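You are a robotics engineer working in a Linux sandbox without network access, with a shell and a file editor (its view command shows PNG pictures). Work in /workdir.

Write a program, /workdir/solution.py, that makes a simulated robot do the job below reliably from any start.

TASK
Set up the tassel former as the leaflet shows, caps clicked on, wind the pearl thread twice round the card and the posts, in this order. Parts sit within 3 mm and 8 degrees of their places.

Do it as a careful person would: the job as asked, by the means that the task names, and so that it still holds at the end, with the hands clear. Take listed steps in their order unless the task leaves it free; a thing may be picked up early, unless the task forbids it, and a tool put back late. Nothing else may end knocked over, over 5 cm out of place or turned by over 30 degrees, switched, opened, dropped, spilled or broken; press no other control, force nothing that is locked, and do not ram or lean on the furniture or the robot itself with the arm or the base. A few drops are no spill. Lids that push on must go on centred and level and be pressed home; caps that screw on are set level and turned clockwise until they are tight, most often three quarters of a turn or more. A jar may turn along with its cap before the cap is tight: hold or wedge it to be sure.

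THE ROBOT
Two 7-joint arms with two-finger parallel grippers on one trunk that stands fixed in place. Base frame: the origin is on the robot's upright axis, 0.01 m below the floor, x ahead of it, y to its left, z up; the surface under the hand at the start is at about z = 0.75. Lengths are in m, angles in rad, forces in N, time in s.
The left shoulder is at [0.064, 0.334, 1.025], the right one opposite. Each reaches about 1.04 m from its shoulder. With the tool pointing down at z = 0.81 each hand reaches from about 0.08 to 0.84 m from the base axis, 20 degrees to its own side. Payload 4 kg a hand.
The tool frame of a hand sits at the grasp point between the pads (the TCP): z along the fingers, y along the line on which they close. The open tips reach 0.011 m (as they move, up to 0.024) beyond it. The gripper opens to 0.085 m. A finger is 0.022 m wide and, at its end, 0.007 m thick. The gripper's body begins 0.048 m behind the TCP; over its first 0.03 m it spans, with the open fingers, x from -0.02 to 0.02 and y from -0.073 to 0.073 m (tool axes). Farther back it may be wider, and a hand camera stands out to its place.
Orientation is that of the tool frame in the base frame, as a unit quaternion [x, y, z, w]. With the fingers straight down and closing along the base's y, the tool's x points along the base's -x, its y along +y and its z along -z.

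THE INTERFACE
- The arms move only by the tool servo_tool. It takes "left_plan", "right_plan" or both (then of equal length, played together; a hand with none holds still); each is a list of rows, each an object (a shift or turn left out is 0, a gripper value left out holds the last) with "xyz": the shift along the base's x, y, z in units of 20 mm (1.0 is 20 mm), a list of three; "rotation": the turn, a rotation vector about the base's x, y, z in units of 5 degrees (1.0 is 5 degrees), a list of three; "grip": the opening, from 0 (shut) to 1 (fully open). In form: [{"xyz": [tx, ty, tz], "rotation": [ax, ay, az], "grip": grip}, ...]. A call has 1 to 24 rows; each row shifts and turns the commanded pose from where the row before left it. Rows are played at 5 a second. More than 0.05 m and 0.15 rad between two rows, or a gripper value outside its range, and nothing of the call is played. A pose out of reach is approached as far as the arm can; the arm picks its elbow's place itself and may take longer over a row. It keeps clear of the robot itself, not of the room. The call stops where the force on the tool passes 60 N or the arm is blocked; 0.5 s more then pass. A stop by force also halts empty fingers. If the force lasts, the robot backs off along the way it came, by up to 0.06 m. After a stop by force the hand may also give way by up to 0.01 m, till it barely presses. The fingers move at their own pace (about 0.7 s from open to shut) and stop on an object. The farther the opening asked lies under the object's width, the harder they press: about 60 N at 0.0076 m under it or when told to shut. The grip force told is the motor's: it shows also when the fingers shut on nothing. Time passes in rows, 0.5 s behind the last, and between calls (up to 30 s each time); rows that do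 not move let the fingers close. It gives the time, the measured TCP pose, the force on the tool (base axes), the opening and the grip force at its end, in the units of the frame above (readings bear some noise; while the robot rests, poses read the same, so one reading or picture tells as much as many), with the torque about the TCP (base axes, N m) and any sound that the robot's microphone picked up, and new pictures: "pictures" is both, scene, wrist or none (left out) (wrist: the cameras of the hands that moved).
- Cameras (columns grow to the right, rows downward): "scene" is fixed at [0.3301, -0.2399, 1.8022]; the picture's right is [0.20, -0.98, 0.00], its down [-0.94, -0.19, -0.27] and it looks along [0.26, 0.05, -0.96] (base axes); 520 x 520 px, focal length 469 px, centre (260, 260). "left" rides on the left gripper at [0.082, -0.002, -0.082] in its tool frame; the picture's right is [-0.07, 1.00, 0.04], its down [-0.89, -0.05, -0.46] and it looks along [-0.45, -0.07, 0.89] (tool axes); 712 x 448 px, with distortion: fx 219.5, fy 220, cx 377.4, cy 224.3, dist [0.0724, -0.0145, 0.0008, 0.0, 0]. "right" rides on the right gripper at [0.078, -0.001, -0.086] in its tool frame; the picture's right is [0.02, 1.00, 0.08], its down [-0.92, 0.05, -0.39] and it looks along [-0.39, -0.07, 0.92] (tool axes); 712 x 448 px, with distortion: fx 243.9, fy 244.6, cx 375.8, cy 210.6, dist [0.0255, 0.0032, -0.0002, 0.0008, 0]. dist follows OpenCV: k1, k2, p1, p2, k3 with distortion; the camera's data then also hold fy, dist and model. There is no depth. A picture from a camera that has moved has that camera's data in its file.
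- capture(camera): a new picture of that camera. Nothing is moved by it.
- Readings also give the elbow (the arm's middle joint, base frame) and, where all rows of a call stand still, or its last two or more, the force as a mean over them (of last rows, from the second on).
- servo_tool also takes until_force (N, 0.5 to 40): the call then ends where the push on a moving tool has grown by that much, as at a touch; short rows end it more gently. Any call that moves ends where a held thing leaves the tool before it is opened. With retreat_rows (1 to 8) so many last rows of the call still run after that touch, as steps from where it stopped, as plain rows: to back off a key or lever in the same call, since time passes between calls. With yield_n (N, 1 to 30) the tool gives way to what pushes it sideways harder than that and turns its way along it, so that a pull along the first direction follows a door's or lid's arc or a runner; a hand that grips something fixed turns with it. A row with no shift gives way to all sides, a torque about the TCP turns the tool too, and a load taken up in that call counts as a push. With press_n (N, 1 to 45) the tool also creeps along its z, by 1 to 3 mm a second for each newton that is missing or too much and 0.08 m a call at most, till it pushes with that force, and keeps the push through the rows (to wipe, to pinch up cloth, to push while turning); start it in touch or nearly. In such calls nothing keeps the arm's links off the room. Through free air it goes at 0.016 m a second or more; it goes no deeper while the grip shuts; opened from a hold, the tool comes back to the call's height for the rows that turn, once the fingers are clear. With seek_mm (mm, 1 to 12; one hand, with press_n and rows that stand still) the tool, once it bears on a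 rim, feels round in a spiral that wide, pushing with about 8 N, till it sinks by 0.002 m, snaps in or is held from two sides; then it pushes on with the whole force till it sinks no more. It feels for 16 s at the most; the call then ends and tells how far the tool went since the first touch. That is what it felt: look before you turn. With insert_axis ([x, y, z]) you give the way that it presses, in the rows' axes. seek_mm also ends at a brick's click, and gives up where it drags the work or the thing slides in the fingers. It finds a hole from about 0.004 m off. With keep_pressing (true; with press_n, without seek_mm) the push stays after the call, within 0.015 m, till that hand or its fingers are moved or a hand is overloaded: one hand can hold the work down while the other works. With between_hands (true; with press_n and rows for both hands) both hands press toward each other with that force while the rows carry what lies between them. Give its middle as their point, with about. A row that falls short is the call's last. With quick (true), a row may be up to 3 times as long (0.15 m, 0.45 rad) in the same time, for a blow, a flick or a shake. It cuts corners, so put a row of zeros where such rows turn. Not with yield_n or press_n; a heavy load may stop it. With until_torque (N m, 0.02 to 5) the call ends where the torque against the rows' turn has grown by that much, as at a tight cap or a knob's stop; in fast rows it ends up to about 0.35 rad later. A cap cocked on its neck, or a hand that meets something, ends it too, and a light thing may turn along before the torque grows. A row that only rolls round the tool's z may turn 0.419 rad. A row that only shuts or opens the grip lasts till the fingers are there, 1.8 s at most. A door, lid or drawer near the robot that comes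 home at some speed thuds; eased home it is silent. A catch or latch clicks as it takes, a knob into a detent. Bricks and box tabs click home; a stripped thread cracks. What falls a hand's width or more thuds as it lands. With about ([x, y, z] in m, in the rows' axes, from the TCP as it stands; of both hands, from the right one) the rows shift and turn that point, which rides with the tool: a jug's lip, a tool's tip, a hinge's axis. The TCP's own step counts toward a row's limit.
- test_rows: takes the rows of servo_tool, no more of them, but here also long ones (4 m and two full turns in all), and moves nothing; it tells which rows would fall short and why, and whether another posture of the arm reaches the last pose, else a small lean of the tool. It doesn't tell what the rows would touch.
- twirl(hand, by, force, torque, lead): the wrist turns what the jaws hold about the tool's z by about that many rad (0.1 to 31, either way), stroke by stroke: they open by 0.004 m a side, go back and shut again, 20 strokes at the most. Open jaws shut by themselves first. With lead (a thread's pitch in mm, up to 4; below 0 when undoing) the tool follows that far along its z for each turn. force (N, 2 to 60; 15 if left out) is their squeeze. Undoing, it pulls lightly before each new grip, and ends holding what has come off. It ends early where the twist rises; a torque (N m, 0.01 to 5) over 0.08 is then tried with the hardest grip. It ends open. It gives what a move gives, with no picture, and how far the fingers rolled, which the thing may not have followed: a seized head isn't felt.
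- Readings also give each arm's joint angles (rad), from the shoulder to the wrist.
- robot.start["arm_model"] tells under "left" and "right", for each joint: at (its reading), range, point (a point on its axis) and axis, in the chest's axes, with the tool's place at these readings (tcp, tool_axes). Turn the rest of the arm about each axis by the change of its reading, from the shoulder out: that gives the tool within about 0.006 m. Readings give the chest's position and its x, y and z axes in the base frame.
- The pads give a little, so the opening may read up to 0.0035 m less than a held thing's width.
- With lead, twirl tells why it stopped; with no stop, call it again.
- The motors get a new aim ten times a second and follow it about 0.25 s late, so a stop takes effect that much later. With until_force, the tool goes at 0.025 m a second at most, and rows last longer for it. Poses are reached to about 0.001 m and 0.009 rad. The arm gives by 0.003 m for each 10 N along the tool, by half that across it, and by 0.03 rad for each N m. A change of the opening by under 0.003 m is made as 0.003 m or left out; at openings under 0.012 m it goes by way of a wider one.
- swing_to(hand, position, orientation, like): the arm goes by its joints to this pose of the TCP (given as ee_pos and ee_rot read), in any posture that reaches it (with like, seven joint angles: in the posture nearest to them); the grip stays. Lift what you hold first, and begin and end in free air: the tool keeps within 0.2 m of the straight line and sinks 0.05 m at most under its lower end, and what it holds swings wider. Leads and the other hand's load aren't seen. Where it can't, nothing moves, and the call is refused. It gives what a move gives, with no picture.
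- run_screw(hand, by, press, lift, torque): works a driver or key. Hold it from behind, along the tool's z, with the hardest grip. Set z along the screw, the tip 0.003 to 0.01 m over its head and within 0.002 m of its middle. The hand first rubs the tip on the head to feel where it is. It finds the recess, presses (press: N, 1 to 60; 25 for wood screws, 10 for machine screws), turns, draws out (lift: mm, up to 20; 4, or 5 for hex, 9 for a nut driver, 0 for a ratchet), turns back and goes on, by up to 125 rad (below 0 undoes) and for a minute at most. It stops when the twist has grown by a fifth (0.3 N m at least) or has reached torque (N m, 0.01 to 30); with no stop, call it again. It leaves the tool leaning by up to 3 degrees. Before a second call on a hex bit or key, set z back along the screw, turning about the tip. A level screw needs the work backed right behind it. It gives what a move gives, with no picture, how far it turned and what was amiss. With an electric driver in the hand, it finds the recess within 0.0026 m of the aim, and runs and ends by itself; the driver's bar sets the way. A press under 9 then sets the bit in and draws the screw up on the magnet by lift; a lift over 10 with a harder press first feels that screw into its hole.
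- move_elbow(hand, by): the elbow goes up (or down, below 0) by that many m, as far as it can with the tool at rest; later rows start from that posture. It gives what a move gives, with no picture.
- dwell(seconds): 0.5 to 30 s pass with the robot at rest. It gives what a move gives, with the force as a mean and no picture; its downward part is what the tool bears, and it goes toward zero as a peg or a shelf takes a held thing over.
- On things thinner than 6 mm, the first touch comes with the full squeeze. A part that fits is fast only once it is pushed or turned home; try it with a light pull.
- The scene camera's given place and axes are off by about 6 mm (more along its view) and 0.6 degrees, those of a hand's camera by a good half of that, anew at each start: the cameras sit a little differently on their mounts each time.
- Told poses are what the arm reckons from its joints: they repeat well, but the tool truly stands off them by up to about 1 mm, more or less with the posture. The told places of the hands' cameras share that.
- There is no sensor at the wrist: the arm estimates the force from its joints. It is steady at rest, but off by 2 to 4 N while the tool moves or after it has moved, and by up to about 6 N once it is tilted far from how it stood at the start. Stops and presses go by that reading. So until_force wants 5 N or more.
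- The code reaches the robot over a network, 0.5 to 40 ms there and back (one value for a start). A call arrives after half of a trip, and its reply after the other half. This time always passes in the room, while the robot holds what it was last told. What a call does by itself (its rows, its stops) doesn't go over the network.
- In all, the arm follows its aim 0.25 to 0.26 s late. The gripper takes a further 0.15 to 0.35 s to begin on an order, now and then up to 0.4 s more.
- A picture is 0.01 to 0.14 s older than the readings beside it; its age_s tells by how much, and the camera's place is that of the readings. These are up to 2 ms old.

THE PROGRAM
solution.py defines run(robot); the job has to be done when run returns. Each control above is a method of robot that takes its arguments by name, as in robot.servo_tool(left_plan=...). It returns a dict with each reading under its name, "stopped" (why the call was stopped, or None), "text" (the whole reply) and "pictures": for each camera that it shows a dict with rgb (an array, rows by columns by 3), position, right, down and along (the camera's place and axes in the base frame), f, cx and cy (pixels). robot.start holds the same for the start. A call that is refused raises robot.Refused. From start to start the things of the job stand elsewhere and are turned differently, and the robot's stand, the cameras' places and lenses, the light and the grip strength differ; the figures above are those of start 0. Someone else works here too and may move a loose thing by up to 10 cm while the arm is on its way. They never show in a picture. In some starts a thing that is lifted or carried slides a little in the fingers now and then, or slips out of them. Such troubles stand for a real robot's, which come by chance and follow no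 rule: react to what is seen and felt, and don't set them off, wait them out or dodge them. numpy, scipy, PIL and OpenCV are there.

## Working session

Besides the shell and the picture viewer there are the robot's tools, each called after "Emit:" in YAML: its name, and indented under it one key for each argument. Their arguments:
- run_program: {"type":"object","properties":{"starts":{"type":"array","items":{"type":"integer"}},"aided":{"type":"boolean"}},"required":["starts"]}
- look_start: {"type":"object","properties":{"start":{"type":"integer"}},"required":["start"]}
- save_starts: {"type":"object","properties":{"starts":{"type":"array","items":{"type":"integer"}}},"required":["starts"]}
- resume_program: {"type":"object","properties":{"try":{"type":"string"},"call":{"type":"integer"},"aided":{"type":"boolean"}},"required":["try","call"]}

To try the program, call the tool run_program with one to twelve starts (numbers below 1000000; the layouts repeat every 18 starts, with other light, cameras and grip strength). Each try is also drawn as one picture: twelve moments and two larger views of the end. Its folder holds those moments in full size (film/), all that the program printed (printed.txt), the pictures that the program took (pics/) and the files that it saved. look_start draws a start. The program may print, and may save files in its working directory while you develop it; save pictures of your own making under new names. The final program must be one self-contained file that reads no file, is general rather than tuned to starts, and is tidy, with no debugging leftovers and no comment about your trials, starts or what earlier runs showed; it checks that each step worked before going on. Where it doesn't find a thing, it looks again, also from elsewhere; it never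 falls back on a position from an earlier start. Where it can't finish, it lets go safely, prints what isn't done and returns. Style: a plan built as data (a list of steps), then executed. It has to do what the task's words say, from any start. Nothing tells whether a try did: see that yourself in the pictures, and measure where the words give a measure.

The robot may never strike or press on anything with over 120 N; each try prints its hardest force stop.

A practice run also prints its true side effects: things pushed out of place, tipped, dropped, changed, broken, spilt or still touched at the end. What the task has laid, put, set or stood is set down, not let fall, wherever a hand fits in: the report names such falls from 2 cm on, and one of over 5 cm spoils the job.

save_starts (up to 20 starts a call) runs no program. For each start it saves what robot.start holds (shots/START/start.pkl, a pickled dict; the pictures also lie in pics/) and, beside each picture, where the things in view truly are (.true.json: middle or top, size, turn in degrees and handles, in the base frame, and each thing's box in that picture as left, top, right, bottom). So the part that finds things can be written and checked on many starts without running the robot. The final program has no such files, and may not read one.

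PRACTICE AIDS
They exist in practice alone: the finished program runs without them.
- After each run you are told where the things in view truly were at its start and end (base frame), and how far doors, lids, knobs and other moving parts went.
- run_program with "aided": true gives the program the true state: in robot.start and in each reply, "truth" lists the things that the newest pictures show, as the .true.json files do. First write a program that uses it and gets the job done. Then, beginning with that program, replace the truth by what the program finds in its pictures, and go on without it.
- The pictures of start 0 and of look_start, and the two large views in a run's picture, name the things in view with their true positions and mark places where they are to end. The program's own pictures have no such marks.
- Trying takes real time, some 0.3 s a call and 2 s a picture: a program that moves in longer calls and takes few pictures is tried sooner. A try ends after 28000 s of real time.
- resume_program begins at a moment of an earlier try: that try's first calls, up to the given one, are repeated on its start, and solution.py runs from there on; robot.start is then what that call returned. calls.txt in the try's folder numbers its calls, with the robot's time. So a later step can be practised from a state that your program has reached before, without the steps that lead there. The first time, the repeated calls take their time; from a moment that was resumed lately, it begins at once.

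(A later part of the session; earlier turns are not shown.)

```bash
cd /workdir && cat src/f_job.py | head -420
```

```text
# ---------------------------------------------------------------- the job

# Where the board may be looked for from: the camera's place, heading and lean.
OUTLOOKS = [((0.55, -0.17, 1.15), 0, 26), ((0.5, -0.42, 1.15), 0, 30), ((0.55, 0.08, 1.13), 25, 32)]
# Views of the board, with the camera's place in the board's frame. The first has bare table behind the fingers.
TOUR = {
    "right": [((-0.15, -0.1, 0.29), 0, 38), ((-0.08, 0.14, 0.29), -15, 30), ((-0.03, 0.02, 0.29), 80, 25),
              ((-0.03, -0.28, 0.3), 65, 32), ((-0.06, -0.17, 0.3), 0, 34), ((0, -0.04, 0.28), 0, 28)],
    "left": [((-0.15, 0.17, 0.29), 0, 38), ((-0.03, 0.17, 0.29), -75, 42), ((-0.02, 0.3, 0.3), -10, 36),
             ((-0.02, 0.48, 0.33), 0, 36)],
}
FRONT_VIEWS = [(-0.9, 0.45), (-0.9, -0.45)]
# Sideways tries, in mm, when a part meets the rim of its guide.
FEELERS = [(0, 0), (0, 1.1), (0, -1.1), (1.3, 0), (-1.3, 0), (1.1, 1.3), (-1.1, -1.3), (1.1, -1.3), (-1.1, 1.3)]
# Bearings of the bead from the stand, counted on through the turns. The thread comes from the left and
# behind, and first lies against the former at the right post, so the two turns are counted from there.
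WINDING_START, WINDING_END = 90, -100 - 2 * 360


class Job:
    def __init__(self, robot):
        reading = dict(robot.start)
        self.arms = self.right, self.left = Arm(robot, reading, "right"), Arm(robot, reading, "left")
        self.right.other, self.left.other = self.left, self.right
        self.bench = self.lost_at = self.stuck = None
        self.clicked, self.wound = set(), WINDING_START

    # ------------------------------------------------------------ moving

    @staticmethod
    def rest_pose(arm):
        return frame([0.47, arm.side * 0.4 - 0.06, 0.99], attitude(0, 22))

    def is_parked(self, *arms):
        return all(norm(arm.pose - self.rest_pose(arm)) < 0.05 for arm in arms or self.arms)

    def park(self, *arms):
        for arm in arms or self.arms:
            if not self.is_parked(arm):
                self.travel(arm, self.rest_pose(arm), FULLY_OPEN)

    def travel(self, arm, goal, gap=None, step=0.035):
        """Go up, across and down to the goal, as low and as straight as the things in the way allow."""
        start, carried = arm.pose, arm.boxes() + arm.boxes(gap)
        if arm.part:
            carried = arm.boxes() + arm.part.shape.placed(arm.hold)
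        obstacles = self.bench.obstacles(arm.part) + arm.other.placed()
        aside = np.cross(Z, (goal - start)[:3, 3])
        levels = self.bench.table + np.arange(0.16 if norm(aside) > 0.15 and not arm.part else 0.05, 0.33, 0.015)
        ends = []
        for pose in (start, goal):
            above = np.array([pose] + [raised(pose, max(level - pose[2, 3], 0)) for level in levels])
            ends.append(above[np.isfinite(arm.strain(above[1:], 0.04)).cumprod().cumsum()])
        routes = []
        for i, detour in sorted(itertools.product(range(len(levels)), span(0.12, 0.04)),
                                key=lambda choice: levels[choice[0]] + 0.8 * abs(choice[1])):
            up, over = ends[0][i], ends[1][i]
            middle = (up + over)[:3, 3] / 2 + detour * unit(aside)
            middle[2] = max(middle[2], levels[i])
            via = frame(middle, attitude(*(arm.angles(up) + arm.angles(over)) / 2))
            way = np.array([up] + arm.between(up, via, 0.012) + arm.between(via, over, 0.012))
            if np.isfinite(arm.strain(way, 0.06)).all():
                routes.append((min(clearance(way, carried, obstacles).min(),
                                   clearance(way, carried, self.bench.ground()).min() - 0.012), up, via, over))
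                if routes[-1][0] > 0.013:
                    break
        room, up, via, over = max(routes, key=lambda route: round(route[0], 3), default=(0, None, None, None))
        if room < 0.002:
            stash("noway", arm=arm.name, goal=goal, gap=gap)  #DEV
            raise Trouble(f"there is no free way for the {arm.name} hand")
        slow = min(step, 0.02)
        arm.move([(up, slow), (up, 1), (via, step), (over, step), (over, 1), (goal, slow)], gap)

    def look_from(self, arm, choices):
        """A picture from the best of the choices (drawback, camera's place, heading, lean), or None."""
        poses = np.array([arm.aimed(*choice[1:]) for choice in choices])
        room = clearance(poses, arm.boxes(FULLY_OPEN),
                         self.bench.obstacles() + self.bench.ground() + arm.other.placed())
        costs = np.where(room > 0.025, [choice[0] for choice in choices] + arm.strain(poses, -0.05), np.inf)
        if not np.isfinite(costs.min()):
            return None
        self.travel(arm, poses[costs.argmin()], FULLY_OPEN)
        return arm.look()

    def look_round(self, place, height, directions):
        """Pictures of a place from above it, each from a slope (ahead, left) as the nearer arm sees it."""
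        arm = self.left if place[1] > 0.1 else self.right
        self.park(arm.other)
        straight, views = bearing(place - arm.shoulder), []
        for ahead, left in directions:
            choices = [(3 * abs(back) + 10 * more + abs(swerve) / 60,
                        place + (height + more) * carry(turn(Z, straight + swerve), [ahead - back, left, 1]),
                        straight + swerve, 15 - 0.7 * np.arctan(ahead - back) / DEG)
                       for back in (-0.4, -0.2, 0, 0.2, 0.4, 0.7) for more in (0, 0.03, 0.06, 0.1, 0.14)
                       for swerve in span(45, 15)]
            views.append(self.look_from(arm, choices))
        if not any(views):
            raise Trouble("the hand cannot get its camera there")
        return [view for view in views if view]

    def watch(self, arm):
        """Bring the hand's camera to where it sees the stand and the other hand's part from the side."""
        stand, holder, choices = self.bench.stand, arm.other, []
        skin, gripper = carry(holder.pose @ holder.hold, holder.part.shape.skin), holder.placed()
        for distance, height, lean, turned in lattice(np.arange(0.18, 0.4, 0.03), np.arange(0.17, 0.35, 0.02),
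                                                      (50, 56, 62, 68, 74), range(30, 101, 10)):
            direction = bearing(stand[:3, 0]) - arm.side * turned
            heading, eye = np.clip(direction, -50, 50), stand[:3, 3] + carry(turn(Z, direction), [-distance, 0, height])
            top_in_sight = height - distance * np.cos((direction - heading) * DEG) * np.tan((76 - lean) * DEG)
            if 0.165 < top_in_sight < 0.21 and abs(direction - heading) < 36:
                drawback = 8 * (distance + height) + abs(turned - 62) / 35 + (lean - 50) / 60
                choices.append((drawback + 0.3 / (0.05 + in_sight(eye, skin, gripper)), eye, heading, lean))
        view = self.look_from(arm, choices)
        if view is None:
            raise Trouble("there is no place to watch the stand from")
        note("watch", carry(inv(stand) @ arm.pose, arm.eye), arm.angles(arm.pose), in_sight(carry(arm.pose, arm.eye), skin, gripper))  #DEV
        return view

    # ------------------------------------------------------------ looking

    def tour(self, arm, finger_views=None):
        views = []
        for eye, heading, lean in TOUR[arm.name]:
            view = self.look_from(arm, [(30 * abs(back), carry(self.bench.board, eye) - back * X, heading,
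                                         lean + 150 * back) for back in span(0.12, 0.03)])
            if view and finger_views == []:
                arm.grip(0.02)
                finger_views += [copy.copy(view), arm.look()]
            views += [view] if view else []
        return views

    def survey(self):
        """Find the board, the stand, the leaflet and the parts, and learn the cameras' errors."""
        for arm in (self.left, self.right):
            arm.swing(self.rest_pose(arm))
        for eye, heading, lean in OUTLOOKS:
            self.right.go(self.right.aimed(eye, heading, lean), 0.04)
            outlook = self.right.look()
            bench = self.bench = Bench.discover(outlook)
            if bench:
                break
        else:
            raise Trouble("the board with the stand is not to be seen")
        fingers = []
        views = [outlook] + self.tour(self.right, fingers)
        bench.calibrate(views, fingers, known=False)
        bench.find_leaflet(views)
        stash("survey", views)  #DEV
        note("stand", versus("stand", bench.stand), "scale", bench.scale, self.right.camera.mount[:3, 3] / MM)  #DEV
        # The card shows only its edge from up here: its holder counts as filled until it is looked at closely.
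        bench.parts.append(Part("card", bench.shapes["card"], raised(bench.holders()[2][0], 32 * bench.k)))
        for kind in ("post", "post", "cap", "cap", "collar", "collar"):
            part = bench.search(views, kind, bench.board[:3, 3], 0.42, POSTURES[kind][:1])
            note("survey", kind, bench.last[:5], part and versus(kind, part.pose))  #DEV
            bench.parts += [part] if part else []
        self.park(self.right)
        fingers = []
        views = self.tour(self.left, fingers)
        bench.calibrate(views, fingers, known=True)
        bead = bench.search(views, "bead", carry(bench.board, [0.1, 0.42, 0]), 0.4, POSTURES["bead"])
        note("survey bead", bench.last[:5], bead and versus("bead", bead.pose))  #DEV
        bench.parts += [bead] if bead else []
        self.park(self.left)

    def hunt(self, kind):
        """Look for a part that is not where it was: near where it went missing, then everywhere."""
        bench = self.bench

        def looks():
            if self.lost_at is not None:
                place, self.lost_at = np.r_[self.lost_at[:2], bench.table], None
                yield self.look_round(place, 0.31, [(-0.35, 0.35), (-0.35, -0.35), (0.05, 0)]), place, 0.25
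            for arm in self.arms:
                self.park(arm.other)
                yield self.tour(arm), carry(bench.board, [0, 0.2 * arm.side + 0.1, 0]), 0.5

        for views, middle, reach in looks():
            stash("hunt " + kind, views, middle=middle, reach=reach)  #DEV
            part = bench.search(views, kind, middle, reach, POSTURES[kind])
            note("hunt", kind, bench.last[:6], part and versus(kind, part.pose))  #DEV
            if part:
                bench.parts.append(part)
                return part
        raise Trouble(f"no loose {kind} is to be seen")

    def inspect(self, part):
        """Look closely at how a part lies now."""
        bench = self.bench
        directions = [(-0.4, 0.55), (-0.4, -0.55)] + [(0.5, 0)] * (part.kind in ("cap", "card"))
        for _ in range(3):
            views = self.look_round(part.place, 0.17, directions)
            stash("inspect " + part.kind, views, part)  #DEV
            bench.parts.remove(part)
            bench.prepare(views, part.kind)
            postures = [posture for posture in POSTURES[part.kind]
                        if part.kind == "cap" or abs(abs(posture[0][2, 2]) - abs(part.pose[2, 2])) < 0.75]
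            merit, pose = bench.fit(views, part.shape, part.place, postures or POSTURES[part.kind])
            note("inspect", part.kind, bench.last, versus(part.kind, pose))  #DEV
            if merit < SURE:
                other = bench.search(views, part.kind, part.place, 0.14, POSTURES[part.kind])
                note(" search", bench.last[:5], other and versus(part.kind, other.pose))  #DEV
                if other and (other.merit > merit + 0.1 or merit < FOUND):
                    merit, pose = other.merit, other.pose
            show("inspect", views[:2], part.shape, pose)  #DEV
            if merit < FOUND:
                self.lost_at = part.place
                raise Trouble(f"the {part.kind} is not where it was")
            moved, part.pose = norm(pose[:3, 3] - part.place), pose
            bench.parts.append(part)
            if moved < 0.025:
                break
        return views

    def register(self, views):
        """Find the stand anew in the first picture, and bring the other pictures in line with it."""
        bench, main = self.bench, views[0]
        mounted = [(part.shape, inv(bench.stand) @ part.pose) for part in bench.parts
                   if part.seat is not None and part.kind == "post"]
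        others = [box for part in bench.parts if part.seat is None or part.kind != "post" for box in part.boxes]
        for view in views:
            view.expect("green", others + bench.leaflet)

        def state(x):
            return nudged(bench.stand, [*x[:3], 0, 0, x[3]]), nudged(bench.board, [*x[4:6], x[2], 0, 0, x[6]])

        def sightings(view, pose, stand, board):
            things = [(bench.shapes["stand"], stand), (bench.shapes["board"], board)]
            things += [(shape, stand @ local) for shape, local in mounted]
            return [(view, shape, inv(pose) @ where) for shape, where in things]

        stand, board = state(settle(lambda x: sightings(main, main.pose, *state(x)),
                                    [0.003, 0.003, 0.0001, 0.02, 0.003, 0.003, 0.01], (6, 4, 2.5, 1.5)))
        note(" register", versus("stand", stand), [support([v], bench.shapes["stand"], stand[None])[0] for v in views])  #DEV
        if support(views, bench.shapes["stand"], stand[None])[0] < FOUND:
            merit, top, _ = max((find_rectangle(view, stand[:3, 3] + 0.012 * Z, 0.12, (0.05, 0.07), span(60, 2),
                                                [bench.scale], 0.002) for view in views), key=first)
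            if merit > FOUND:
                bench.put_stand(raised(top, -0.012))
            raise Trouble("the stand is not where it was")
        bench.board = board
        bench.put_stand(stand)
        for view in views[1:]:
            shift = settle(lambda x: sightings(view, nudged(view.pose, x), stand, board),
                           spread(1, 1, 1, 0.15, 0.15, 0.15))
            view.told = nudged(view.pose, shift) @ inv(view.camera.mount)

    def measure_hold(self, arm, views):
        """See how the held part sits in the fingers."""
        part = arm.part
        part.pose = arm.pose @ arm.hold
        stash("held " + part.kind, views, part)  #DEV
        self.register(views)
        self.bench.prepare(views, part.kind, part)
        axes = arm.pose[:3, :3]
        grip = arm.pose @ frame((tip_reach(arm.gap) - 0.008) * Z)
        slides = lattice(span(6, 2), [0], span(6, 3), [0], span(12, 2 if part.kind in ("post", "card") else 6), [0])
        if part.kind == "cap":
            slides = slides[slides[:, 4] == 0]
        poses = nudged(grip, slides * spread(1, 1, 1, 1, 1, 1), axes) @ inv(grip) @ part.pose
        doubt = spread(1.2, 0.3, 1.2, 0.3, 1.5, 0.3)
        unlikely = 0.09 * np.tanh(norm(slides * [1, 1, 1, 0, 0.5, 0], axis=1) / 6)
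        part.pose = refine(views, part.shape, climb(views, part.shape, poses, doubt, axes, unlikely), doubt, axes)
        note(" held", (inv(arm.pose) @ part.pose - arm.hold)[:3, 3] / MM, Rotation.from_matrix((inv(arm.pose) @ part.pose @ inv(arm.hold))[:3, :3]).as_rotvec() / DEG, versus(part.kind, part.pose), [support([view], part.shape, part.pose[None])[0] for view in views])  #DEV
        show("held", views, part.shape, part.pose)  #DEV
        arm.hold = inv(arm.pose) @ part.pose

    # ------------------------------------------------------------ taking and setting down

    def pick(self, part, grasp, views):
        arm = grasp.arm
        part.misses += 1
        self.park(arm.other)
        self.travel(arm, raised(grasp.pick, 0.04), grasp.opening)
        close = arm.look()
        self.bench.prepare([close], part.kind, part)
        hold = inv(grasp.pick) @ part.pose
        level = spread(0.7, 0.7, 0.01, 0.01, 0.01, 0.01 if part.kind in ROUND else 1)
        part.pose = refine([close] + views[-1:], part.shape, part.pose, level)
        note(" over", versus(part.kind, part.pose), support([close], part.shape, part.pose[None]))  #DEV
        show("over", [close], part.shape, part.pose)  #DEV
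        if support([close], part.shape, part.pose[None])[0] < -0.15:
            raise Trouble(f"the {part.kind} is no longer under the hand")
        goal = part.pose @ inv(hold)
        if arm.go(goal, 0.005, until_force=7):
            if arm.pose[2, 3] - goal[2, 3] > 0.002:
                raise Trouble(f"the fingers met something on their way to the {part.kind}")
            arm.go(raised(arm.pose, 0.0007))
        arm.grip(grasp.width - 0.004)
        note(" gap", arm.gap / MM, grasp.width / MM, (arm.pose - goal)[:3, 3] / MM)  #DEV
        if not max(0.4 * grasp.width, grasp.width - 0.003) < arm.gap < grasp.width + 0.0022:
            arm.grip(grasp.opening)
            raise Trouble(f"the fingers did not get the {part.kind} properly")
        arm.part, arm.width, arm.origin, arm.hold = part, grasp.width, part.pose, inv(arm.pose) @ part.pose
        arm.hold[1, 3] = 0
        arm.go(raised(arm.pose, 0.03), 0.01)

    def release(self, arm, rise):
        part, arm.part = arm.part, None
        part.pose = arm.pose @ arm.hold
        arm.grip(max(arm.gap + 0.007, 0.012))
        arm.move([(raised(arm.pose, 0.02), 0.008), (raised(arm.pose, rise), 0.02)])

    def set_down(self, arm, put):
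        self.travel(arm, raised(put, 0.03), step=0.012 if arm.part.kind == "bead" else 0.03)
        arm.move([(raised(put, 0.006), 0.005), (raised(put, -0.003), 0.0015)], until_force=5)
        self.release(arm, 0.06)

    def fetch(self, kind, plan):
        """Take a part by the grasp that plan(part) gives; where it gives none, first lay the part anew."""
        bench = self.bench
        for _ in range(6):
            if self.stuck:
                (part, views), self.stuck = self.stuck, None
            else:
                loose = [part for part in bench.parts if part.kind == kind and part.seat is None] or [self.hunt(kind)]
                part = min(loose, key=lambda part: part.misses + getattr(plan(part), "cost", 9))
                views = self.inspect(part)
            stash("plan " + kind, views, part)  #DEV
            direct = plan(part)
            grasp = direct or plan_to_spot(bench, self.arms, part, bench.free_spots(part))
            if grasp is None:
                part.misses += 1
                raise Trouble(f"the fingers cannot get at the {kind}")
            note(" plan", bool(direct), grasp.arm.name, grasp.cost, grasp.arm.angles(grasp.pick), grasp.end_lean, grasp.opening / MM, grasp.short)  #DEV
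            self.pick(part, grasp, views)
            if direct:
                return grasp
            self.set_down(grasp.arm, grasp.put)
            part.misses = 0
        raise Trouble(f"the {kind} does not come to lie as needed")

    def recover(self):
        """After a trouble: put back what is still held, and get both hands up."""
        for arm in self.arms:
            with contextlib.suppress(Trouble):
                if arm.holding and arm.part.kind != "bead":
                    back = arm.origin @ inv(arm.hold)
                    self.travel(arm, raised(back, 0.03))
                    self.lower(arm, back, FEELERS, 0.018)
            with contextlib.suppress(Trouble):
                if arm.holding:
                    arm.go(raised(arm.pose, self.bench.table - arm.pose[2, 3]), 0.002, until_force=5)
                    self.release(arm, 0.06)
            with contextlib.suppress(Trouble):
                if arm.part:
                    self.bench.parts.remove(arm.part)
                    self.lost_at, arm.part = arm.pose[:3, 3], None
                if arm.pose[2, 3] < WORK_HEIGHT + 0.12:
                    arm.go(raised(arm.pose, 0.05), 0.015)
                if arm.twisted:
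                    arm.go(raised(arm.pose, WORK_HEIGHT + 0.23 - arm.pose[2, 3]), 0.04)
                    arm.swing(self.rest_pose(arm))

    # ------------------------------------------------------------ building

    def seat_goal(self, arm, side):
        """The tool pose at which the held part is in its seat."""
        part = arm.part
        seat, now = seat_pose(self.bench, part.kind, side), arm.pose @ arm.hold
        if part.kind in ROUND:
            level = Rotation.align_vectors(Z, now[:3, 2])[0].as_matrix()
            return frame(seat[:3, 3], level @ now[:3, :3]) @ inv(arm.hold)
        alike = [seat @ turn(axis, 180) for axis in (0 * Z, X, Y, Z)]
        return min(alike, key=lambda pose: norm(pose[:3, :3] - now[:3, :3])) @ inv(arm.hold)

    def line_up(self, arm, side, side_view=None):
        """Hold the part over its seat, by what both cameras see; gives the tool pose at the seat."""
        hover = HANDLING[arm.part.kind].hover * self.bench.k
        for _ in range(4):
            self.measure_hold(arm, [arm.look(), side_view or arm.other.look()])
            goal, side_view = self.seat_goal(arm, side), None
            skin = carry(arm.hold, arm.part.shape.skin)
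            if norm(carry(raised(goal, hover), skin) - carry(arm.pose, skin), axis=1).max() < 0.003:
                break
            arm.go(raised(goal, hover), 0.005)
        return goal

    def lower(self, arm, goal, feelers, entry, short=0):
        """Lower the held part along its guide, feeling for the way in. Tells whether it got there."""
        legs = [(entry - 0.008, 0.002), (short + 0.004, 0.005), (short or -0.003, 0.002)]
        for shift in feelers:
            aim = frame(self.bench.stand[:3, :2] @ shift * MM) @ goal
            arm.go(raised(aim, entry + 0.003), 0.003)
            for force in (6, 10, 15):
                left = arm.pose[2, 3] - goal[2, 3]
                arm.move([(raised(aim, left), 1)] + [(raised(aim, height), step) for height, step in legs
                                                     if height < left], until_force=force)
                left = arm.pose[2, 3] - goal[2, 3]
                note(" lower", shift, force, "left", left / MM, "entry", entry / MM, (arm.pose - aim)[:2, 3] / MM, arm.read("ft_force"))  #DEV
                if left < short + 0.0045:
                    return True
                if left > entry - 0.005:
                    break
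            arm.go(raised(arm.pose, max(entry + 0.007 - left, 0.003)), 0.005)
        return False

    def click(self, arm):
        """Press the held cap down on its pin. Tells whether it was heard to click."""
        arm.grip(0)
        for step in (0.003, 0.005):
            before = arm.pose  #DEV
            arm.go(raised(arm.pose, -0.04), step, until_force=40)
            note(" click", arm.heard, (arm.pose - before)[:3, 3] / MM, arm.read("ft_force"), arm.reading["stopped"])  #DEV
            if "snap" in arm.heard or "click" in arm.heard:
                return True
        return False

    def mount(self, kind, side):
        """Bring a part of this kind to its seat."""
        bench = self.bench
        grasp = self.fetch(kind, lambda part: plan_to_seat(bench, self.arms, part, side))
        arm, hover, entry = grasp.arm, HANDLING[kind].hover * bench.k, HANDLING[kind].entry * bench.k
        self.travel(arm, raised(grasp.put, hover - grasp.short), step=0.03)
        side_view = self.watch(arm.other)
        for feelers in (FEELERS[:1], FEELERS[:5], FEELERS):
            if self.lower(arm, self.line_up(arm, side, side_view), feelers, entry, grasp.short):
                break
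            arm.go(raised(self.seat_goal(arm, side), hover), 0.005)
```

```bash
cd /workdir && cat src/f_job.py | tail -n +421
```

```text
            side_view = None
        else:
            raise Trouble(f"the {kind} does not go into its place")
        if kind == "cap" and self.click(arm):
            self.clicked.add(side)
        arm.part.seat = side
        self.release(arm, max(bench.stand[2, 3] + 0.185 - arm.pose[2, 3], 0.03))

    def is_seated(self, kind, side):
        """Look whether a part of this kind is in the seat; note one that is stuck on the way there."""
        bench = self.bench
        put = [part for part in bench.parts if (part.kind, part.seat) == (kind, side)]
        part = Part(kind, bench.shapes[kind], seat_pose(bench, kind, side))
        bench.parts = [other for other in bench.parts if other not in put] + [part]
        try:
            views = self.look_round(part.place, 0.14, FRONT_VIEWS)
            stash("seated " + kind, views, part, side=side)  #DEV
            self.register(views)
        finally:
            bench.parts.remove(part)
        bench.prepare(views, kind)
        seat, doubt = seat_pose(bench, kind, side), spread(0.8, 0.8, 0.8, 1, 1, 1)
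        heights = np.arange(0, HANDLING[kind].entry + 3, 1.5) * bench.k
        poses = np.array([raised(seat, height) for height in heights])
        part.pose = refine(views, part.shape, climb(views, part.shape, poses, doubt, unlikely=0.05 * (heights > 0)), doubt)
        note(" SEATED", kind, versus(kind, part.pose), (part.pose - seat)[:3, 3] / MM, support(views, part.shape, part.pose[None]))  #DEV
        show("seated", views, part.shape, part.pose)  #DEV
        if support(views, part.shape, part.pose[None])[0] < 0.1:
            self.lost_at = part.place if put else self.lost_at
            return False
        bench.parts.append(part)
        if part.pose[2, 3] - seat[2, 3] > (0.001 if kind == "cap" and side not in self.clicked else 0.003):
            self.stuck = part, views
            return False
        part.pose, part.seat = seat, side
        return True

    # ------------------------------------------------------------ winding

    def bead_bearing(self, place):
        return self.wound + wrap(bearing(carry(inv(self.bench.stand), place)) - self.wound)

    def wind(self):
        """Lead the bead clockwise round the former at the card's height, and lay it down beside it."""
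        bench, arm = self.bench, self.right
        grasp = self.fetch("bead", lambda bead: cheapest(grasps(bench, arm, bead, 0, 0)))
        bead, axes = arm.part, attitude(bearing(bench.stand[:3, 0]), 25)
        self.wound = self.bead_bearing(bead.place)
        bearings, places = winding_way(self.wound, min(self.wound - 1, WINDING_END))
        poses = [frame(place - axes @ arm.hold[:3, 3], axes) for place in carry(bench.stand, places)]
        self.travel(arm, poses[0], step=0.012)
        self.watch(arm.other)  #DEV
        for start in range(1, len(poses), 12):
            self.wound = bearings[start:start + 12].mean()
            arm.move([(pose, 0.02) for pose in poses[start:start + 12]])
            arm.other.look(); note(" wind", self.wound, arm.gap / MM, arm.read("ft_force"), versus("stand", bench.stand), versus("bead", arm.pose @ arm.hold))  #DEV
        self.wound = bearings[-1]
        for spot in carry(bench.stand, lattice([-0.025, -0.04, -0.055, -0.07], [-0.088], [8.6 * bench.k])):
            laid = with_put(bench, bead, grasp._replace(cost=0), [spot], bearing(bench.stand[:3, 0]) + span(40, 20), 0.05)
            if laid.cost < 2:
                break
        note(" lay", laid.cost, carry(inv(bench.stand), spot), arm.angles(laid.put))  #DEV
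        self.set_down(arm, laid.put)

    def is_wound(self):
        """Look whether the bead lies at the end of the second turn, and two strands cross the card."""
        bench = self.bench
        beads = [part for part in bench.parts if part.kind == "bead"]
        if self.wound > WINDING_END + 30 or not beads:
            return False
        self.inspect(beads[0])
        views = self.look_round(carry(bench.stand, 0.065 * Z), 0.14, FRONT_VIEWS)
        stash("wound", views)  #DEV
        show("wound", views + self.look_round(carry(bench.stand, 0.065 * Z), 0.14, [(0.3, -0.5)]), bench.shapes["stand"], bench.stand, lift=0.05)  #DEV
        note(" WOUND", self.bead_bearing(beads[0].place), bench.strands(views), bench.last)  #DEV
        return self.bead_bearing(beads[0].place) < WINDING_END + 30 and bench.strands(views) >= 2


class Step(NamedTuple):
    aim: str
    do: Callable
    check: Callable
    arguments: tuple = ()


PLAN = [
    Step("find the things", Job.survey, Job.is_parked),
    Step("right post in its socket", Job.mount, Job.is_seated, ("post", -1)),
    Step("left post in its socket", Job.mount, Job.is_seated, ("post", 1)),
    Step("collar on the right post", Job.mount, Job.is_seated, ("collar", -1)),
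    Step("collar on the left post", Job.mount, Job.is_seated, ("collar", 1)),
    Step("card in the grooves", Job.mount, Job.is_seated, ("card", 0)),
    Step("cap clicked on the right post", Job.mount, Job.is_seated, ("cap", -1)),
    Step("cap clicked on the left post", Job.mount, Job.is_seated, ("cap", 1)),
    Step("thread wound twice round", Job.wind, Job.is_wound),
    Step("hands clear", Job.park, Job.is_parked),
]
TRIES = 4


def attempt(job, step, action):
    """Run one of a step's actions; after a trouble, make things safe and give None."""
    try:
        return action(job, *step.arguments)
    except Trouble as trouble:
        print(f"{step.aim}: {trouble}")
        job.recover()
        return None


def run(robot):
    job = Job(robot)
    for number, step in enumerate(PLAN):
        note("==", step.aim); stash("step %d" % number)  #DEV
        for _ in range(TRIES):
            attempt(job, step, step.do)
            if attempt(job, step, step.check):
                break
        else:
            if job.bench:
                attempt(job, PLAN[-1], Job.park)
            print("Not done:", "; ".join(step.aim for step in PLAN[number:-1]))
            return
    print("The former is set up and the thread is wound twice round it.")
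```

```bash
cd /workdir && cat src/b_view.py
```

```text
# ---------------------------------------------------------------- pictures

# From log RGB to brightness, red over green and green over blue.
TONE = np.array([[1 / 3, 1, 0], [1 / 3, -1, 1], [1 / 3, 0, -1]], np.float32)
CONTRAST = np.array([1, 2, 2], np.float32)
BLACK = 6.0


def sample(image, pixels, method=cv2.INTER_LINEAR):
    """The image's values at an array of (column, row) positions."""
    flat = pixels.reshape(-1, 2).astype(np.float32)
    grid = np.resize(flat, (len(flat) // 512 + 1, 512, 2))
    values = cv2.remap(image, grid, None, method, borderMode=cv2.BORDER_REPLICATE)
    return values.reshape((-1,) + image.shape[2:])[:len(flat)].reshape(pixels.shape[:-1] + image.shape[2:])


class Camera:
    """A camera's lens, and what has been learned of its mounting error and its colours."""

    WIDEST = 1.7

    def __init__(self, picture):
        self.focal = np.array([picture["f"], picture.get("fy", picture["f"])], float)
        self.centre = np.array([picture["cx"], picture["cy"]], float)
        self.dist = np.array(picture.get("dist", np.zeros(5)), float)
        self.size = np.array(picture["rgb"].shape[1::-1])
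        self.mount = np.eye(4)
        tone = (np.log(picture["rgb"] + BLACK) @ TONE).reshape(-1, 3)
        low, high = np.percentile(tone[:, 0], [55, 80])
        self.white = np.median(tone[(tone[:, 0] >= low) & (tone[:, 0] <= high)], 0)
        self.felt = (0.4, -0.15)
        seen = (lattice(range(self.size[1]), range(self.size[0]))[:, ::-1] - self.centre) / self.focal
        ideal = seen.copy()
        for _ in range(12):
            ideal = np.clip(ideal + 0.7 * (seen - self.bend(ideal)), -2.5, 2.5)
        self.rays = np.c_[ideal, np.ones(len(ideal))].reshape(self.size[1], self.size[0], 3).astype(np.float32)

    def bend(self, ideal):
        k1, k2, p1, p2, k3 = self.dist
        x, y = ideal[..., 0], ideal[..., 1]
        r = np.minimum(x * x + y * y, self.WIDEST ** 2)
        grow = 1 + r * (k1 + r * (k2 + r * k3)) + 2 * (p1 * y + p2 * x)
        return np.stack([x * grow + p2 * r, y * grow + p1 * r], -1)

    def project(self, points):
        """Pixels of points in the camera's frame, and whether they lie in the picture."""
        ideal = np.clip(points[..., :2] / np.maximum(points[..., 2:], 0.005), -4, 4)
        pixels = self.bend(ideal) * self.focal + self.centre
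        inside = ((pixels > 3) & (pixels < self.size - 4)).all(-1)
        return pixels, inside & (points[..., 2] > 0.02) & (norm(ideal, axis=-1) < self.WIDEST)


class View:
    """One picture, with the robot's parts that may show in it."""

    def __init__(self, camera, picture, robot_boxes=(), tool=None, gap=None):
        self.camera, self.robot_boxes, self.tool, self.gap = camera, list(robot_boxes), tool, gap
        axes = np.array([picture["right"], picture["down"], picture["along"]], float).T
        self.told = frame(picture["position"], Rotation.from_matrix(axes).as_matrix())
        self.rgb = cv2.GaussianBlur(picture["rgb"].astype(np.float32), (0, 0), 0.6) + BLACK
        self.tone = np.log(self.rgb) @ TONE
        self.depth, self.match = self.cover([]), np.zeros(self.rgb.shape[:2], np.float32)

    @property
    def pose(self):
        return self.told @ self.camera.mount

    def cover(self, boxes, margin=0.0004):
        """The depth of the nearest of these boxes at every second pixel (inf where there is none)."""
        rays = self.camera.rays[::2, ::2]
        depth = np.full(rays.shape[:2], np.inf, np.float32)
        for pose, half in boxes:
            local = inv(self.pose) @ pose
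            corners = carry(local, CORNERS * (half + margin))
            origin = -local[:3, 3] @ local[:3, :3]
            if corners[:, 2].max() < 0.02 or (np.abs(origin) < half + margin).all():
                continue
            pixels = self.camera.project(corners)[0] / 2
            slack = 3 + 0.1 * np.ptp(pixels) if corners[:, 2].min() > 0.02 else 1000
            (u0, v0), (u1, v1) = np.maximum([pixels.min(0) - slack, pixels.max(0) + slack], 0).astype(int)
            window = depth[v0:v1, u0:u1]
            window[:] = np.minimum(window, entry(origin, rays[v0:v1, u0:u1] @ local[:3, :3], half + margin))
        return depth

    def likeness(self, colour):
        """How much each pixel looks like the colour, from -1 to 1."""
        bright, red, warm = np.moveaxis(self.tone - self.camera.white, -1, 0)
        felt_red, felt_warm = self.camera.felt
        tests = {
            "felt": lambda: [(-bright - 0.55) / 0.15, (np.abs(red) - 0.08) / 0.05],
            "wood": lambda: [(warm - felt_warm - 0.17) / 0.09, (red + 0.3 * warm - 0.13) / 0.06,
                             (felt_red + 0.4 - red) / 0.1],
            "red": lambda: [(red - felt_red - 0.33) / 0.15],
            "green": lambda: [(-red - 0.12) / 0.08],
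            "teal": lambda: [(-red - warm - 0.45) / 0.12, (-red - 0.2) / 0.1],
        }[colour]()
        return np.clip(np.min(tests, 0), -1, 1).astype(np.float32)

    def expect(self, colour, blockers=(), lookalikes=()):
        """Get ready to look for a thing of this colour among other things that are known."""
        self.depth = self.cover(self.robot_boxes + list(blockers))
        if colour:
            self.match = self.likeness(colour)
            taken = np.isfinite(self.cover(lookalikes, 0.0015)).repeat(2, 0).repeat(2, 1)
            self.match[taken[:self.match.shape[0], :self.match.shape[1]] & (self.match > 0)] = 0

    def sight(self, points):
        """Pixels of points in the camera's frame, and whether they can be seen."""
        pixels, inside = self.camera.project(points)
        return pixels, inside & (points[..., 2] < sample(self.depth, pixels / 2, cv2.INTER_NEAREST) + 0.003)

    def read(self, image, points):
        """An image's values at points in the room, and whether the points can be seen."""
        pixels, seen = self.sight(carry(inv(self.pose), points))
        return sample(image, pixels), seen

    def ground(self, pixels, height):
        """Where the pixels' rays meet a level plane."""
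        rays = sample(self.camera.rays, np.asarray(pixels)) @ self.pose[:3, :3].T
        return self.pose[:3, 3] + rays * (height - self.pose[2, 3]) / np.minimum(rays[..., 2:], -1e-3)


def unhidden(shape, eyes, points):
    """Which of a shape's points its own boxes leave in sight, for each place of the eye."""
    free = np.ones((len(eyes), len(points)), bool)
    for local, half in shape.boxes if len(shape.boxes) > 2 else ():
        free &= entry((eyes - local[:3, 3])[:, None], points - eyes[:, None], half - 0.0002) > 1
    return free


def outline(view, shape, poses):
    """The shape's edge pieces in the picture, for a stack of poses in the camera's frame.

    Gives their ends in pixels, their normals, and their lengths as seen (0 where hidden).
    """
    eyes, middles = inv(poses)[:, :3, 3], shape.ends.mean(1)
    facing = (np.einsum("nsk,sfk->nsf", eyes[:, None] - middles, shape.faces) > 0).sum(-1)
    points = carry(poses, shape.ends.reshape(-1, 3)).reshape(len(poses), -1, 2, 3)
    pixels, seen = view.sight(points)
    seen = seen.all(-1) & np.where(shape.smooth, facing == 1, facing > 0) & unhidden(shape, eyes, middles)
    along = pixels[:, :, 1] - pixels[:, :, 0]
    length = norm(along, axis=-1) * seen * np.where(facing == 1, 1, 0.5)
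    return pixels, unit(along)[..., ::-1] * [1, -1], length


def find_edges(view, shape, pose, reach):
    """Match the shape's edge pieces to the colour edges within some pixels of them."""
    pixels, normals, length = (part[0] for part in outline(view, shape, pose[None]))
    use = length > 0.8
    pixels, normals, length = pixels[use], normals[use], length[use]
    offsets = span(reach + 1.5, 0.5)
    along = pixels[:, :1] + np.linspace(0.12, 0.88, 7)[:, None] * (pixels[:, 1:] - pixels[:, :1])
    profile = sample(view.rgb, along[:, None] + offsets[:, None, None] * normals[:, None, None]).mean(2)
    change, level = profile[:, 2:] - profile[:, :-2], profile[:, 1:-1]
    slope = norm(change / level.mean(1, keepdims=True) @ TONE * CONTRAST, axis=-1)
    strength = norm(change / level @ TONE * CONTRAST, axis=-1)[:, 1:-1]
    before, at, after = slope[:, :-2], slope[:, 1:-1], slope[:, 2:]
    peak = (at > before) & (at >= after)
    where = offsets[2:-2] + 0.25 * (after - before) / np.maximum(2 * at - before - after, 1e-6) * peak
    merit = peak * strength / (strength + 0.25) * np.exp(-0.5 * (where / (0.8 * reach)) ** 2)
    best = np.arange(len(merit)), merit.argmax(1)
    weight = peak[best] * strength[best] ** 2 / (strength[best] ** 2 + 0.1 ** 2) * np.minimum(length / 8, 1)
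    points = shape.ends.mean(1)[use]
    target = (view.camera.project(carry(pose, points))[0] * normals).sum(1) + where[best]
    return points, normals, target, weight


def settle(layout, spread, reaches=(4, 3, 2, 1.5)):
    """Adjust unknowns until the models' edges lie on those in the pictures.

    layout(unknowns) lists (view, shape, pose in the camera's frame); spread is how far
    each unknown may be expected to lie from 0.
    """
    spread = np.array(spread, float)
    x = np.zeros(len(spread))
    for reach in reaches:
        matches = [find_edges(*sighting, reach) for sighting in layout(x * spread)]
        trust = np.concatenate([match[3] for match in matches])

        def misses(trial):
            return np.concatenate([
                (view.camera.project(carry(pose, points))[0] * normals).sum(1) - target
                for (view, _, pose), (points, normals, target, _) in zip(layout(trial * spread), matches)])

        miss = misses(x)
        slopes = np.stack([(misses(x + 0.01 * e) - miss) / 0.01 for e in np.eye(len(x))], 1)
        step = np.zeros(len(x))
        for _ in range(6):
            weight = trust / (1 + ((miss + slopes @ step) / (0.35 * reach)) ** 2) / 0.5 ** 2
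            step = -np.linalg.solve(slopes.T * weight @ slopes + np.eye(len(x)), slopes.T * weight @ miss + x)
        x += step
    return x * spread


def support(views, shape, poses):
    """How well the pictures bear out each pose of the shape: about 1 when fully, 0 or less when not."""
    total, weights = np.zeros(len(poses)), np.full(len(poses), 0.2)
    for view in views:
        local = inv(view.pose) @ poses
        if not view.camera.project(local[:, :3, 3])[1].any():
            continue
        eyes = inv(local)[:, :3, 3]
        area = np.maximum(np.einsum("nsk,sk->ns", unit(eyes[:, None] - shape.skin), shape.area), 0)
        area *= unhidden(shape, eyes, shape.skin + 0.0005 * unit(shape.area))
        pixels, seen = view.sight(carry(local, shape.skin))
        share = area * seen / area.sum(1, keepdims=True)
        shown = share.sum(1)
        evidence = 0.35 * (share * sample(view.match, pixels)).sum(1)
        pixels, normals, length = outline(view, shape, local)
        use = length > 0
        along = pixels[use][:, :1] + np.array([[0.2], [0.5], [0.8]]) * np.diff(pixels[use], axis=1)
        across = normals[use][:, None]
        step = norm((sample(view.tone, along + across) - sample(view.tone, along - across)).mean(1) * CONTRAST, axis=1)
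        border = (sample(view.match, along + 2 * across) - sample(view.match, along - 2 * across)).mean(1)
        merit = np.zeros(length.shape)
        merit[use] = step / (step + 0.3) + 0.3 * np.abs(border) - 0.35
        evidence += shown * (merit * length).sum(1) / (length.sum(1) + 1)
        for points, face in shape.hollows:
            pixels, seen = view.sight(carry(local, points))
            bright = sample(view.tone, pixels)[..., 0]
            facing = np.clip(unit(eyes - points[0]) @ face / 0.2 - 1, 0, 1) * seen.all(1)
            darkness = np.clip(bright[:, 1:].min(1) - bright[:, 0] - 0.1, -0.15, 0.3)
            evidence += facing * darkness / np.sqrt(len(shape.hollows))
        sharpness = min(1.0, view.camera.focal[0] * MM / norm(eyes, axis=1).mean() / 1.5)
        worth = sharpness * np.sqrt(np.minimum(4 * area.sum(1) / norm(shape.area, axis=1).sum(), 1))
        total += worth * evidence
        weights += worth * np.sqrt(shown)
    return total / weights


def climb(views, shape, poses, spread, axes=np.eye(3), unlikely=0):
    """Search round the best of the poses, ever more narrowly, for what the pictures bear out best."""
    chance = np.random.default_rng(0)
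    steps, unlikely = np.zeros((len(poses), 6)), np.zeros(len(poses)) + unlikely
    for width, keep in ((1, 10), (0.7, 8), (0.4, 5), (0.2, 3), (0, 1)):
        merit = support(views, shape, nudged(poses, steps, axes)) - 0.003 * ((steps / spread) ** 2).sum(1)
        best = np.argsort(unlikely - merit)[:keep]
        parents = np.resize(best, 150)
        poses, steps, unlikely = poses[parents], steps[parents], unlikely[parents]
        steps[len(best):] += chance.normal(size=(150 - len(best), 6)) * spread * width
    return nudged(poses[0], steps[0], axes)


def refine(views, shape, pose, spread, axes=np.eye(3), reaches=(3, 2, 1.5)):
    def layout(steps):
        return [(view, shape, inv(view.pose) @ nudged(pose, steps, axes)) for view in views]
    return nudged(pose, settle(layout, spread, reaches), axes)


def find_rectangle(view, middle, reach, half, yaws, scales, cell):
    """The level rectangle near middle that best covers the colour looked for: (merit, pose, scale)."""
    ticks, best = span(reach + max(half), cell), (-np.inf, None, None)
    plane = lattice(ticks, ticks, [0])
    for yaw in yaws:
        base = frame(middle) @ turn(Z, yaw)
        match, seen = view.read(view.match, carry(base, plane))
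        plan = (match * seen).reshape(len(ticks), -1)
        for scale in scales:
            size = 2 * np.round(np.array(half) * scale / cell - 0.5).astype(int) + 1
            inner = ndimage.uniform_filter(plan, size) * size.prod()
            band = ndimage.uniform_filter(plan, size + 8) * (size + 8).prod() - inner
            merit = (inner / size.prod() - band / ((size + 8).prod() - size.prod())).ravel() / 2
            merit[np.abs(plane).max(1) > reach] = -1
            if merit.max() > best[0]:
                best = merit.max(), base @ frame(plane[merit.argmax()]), scale
    return best
```

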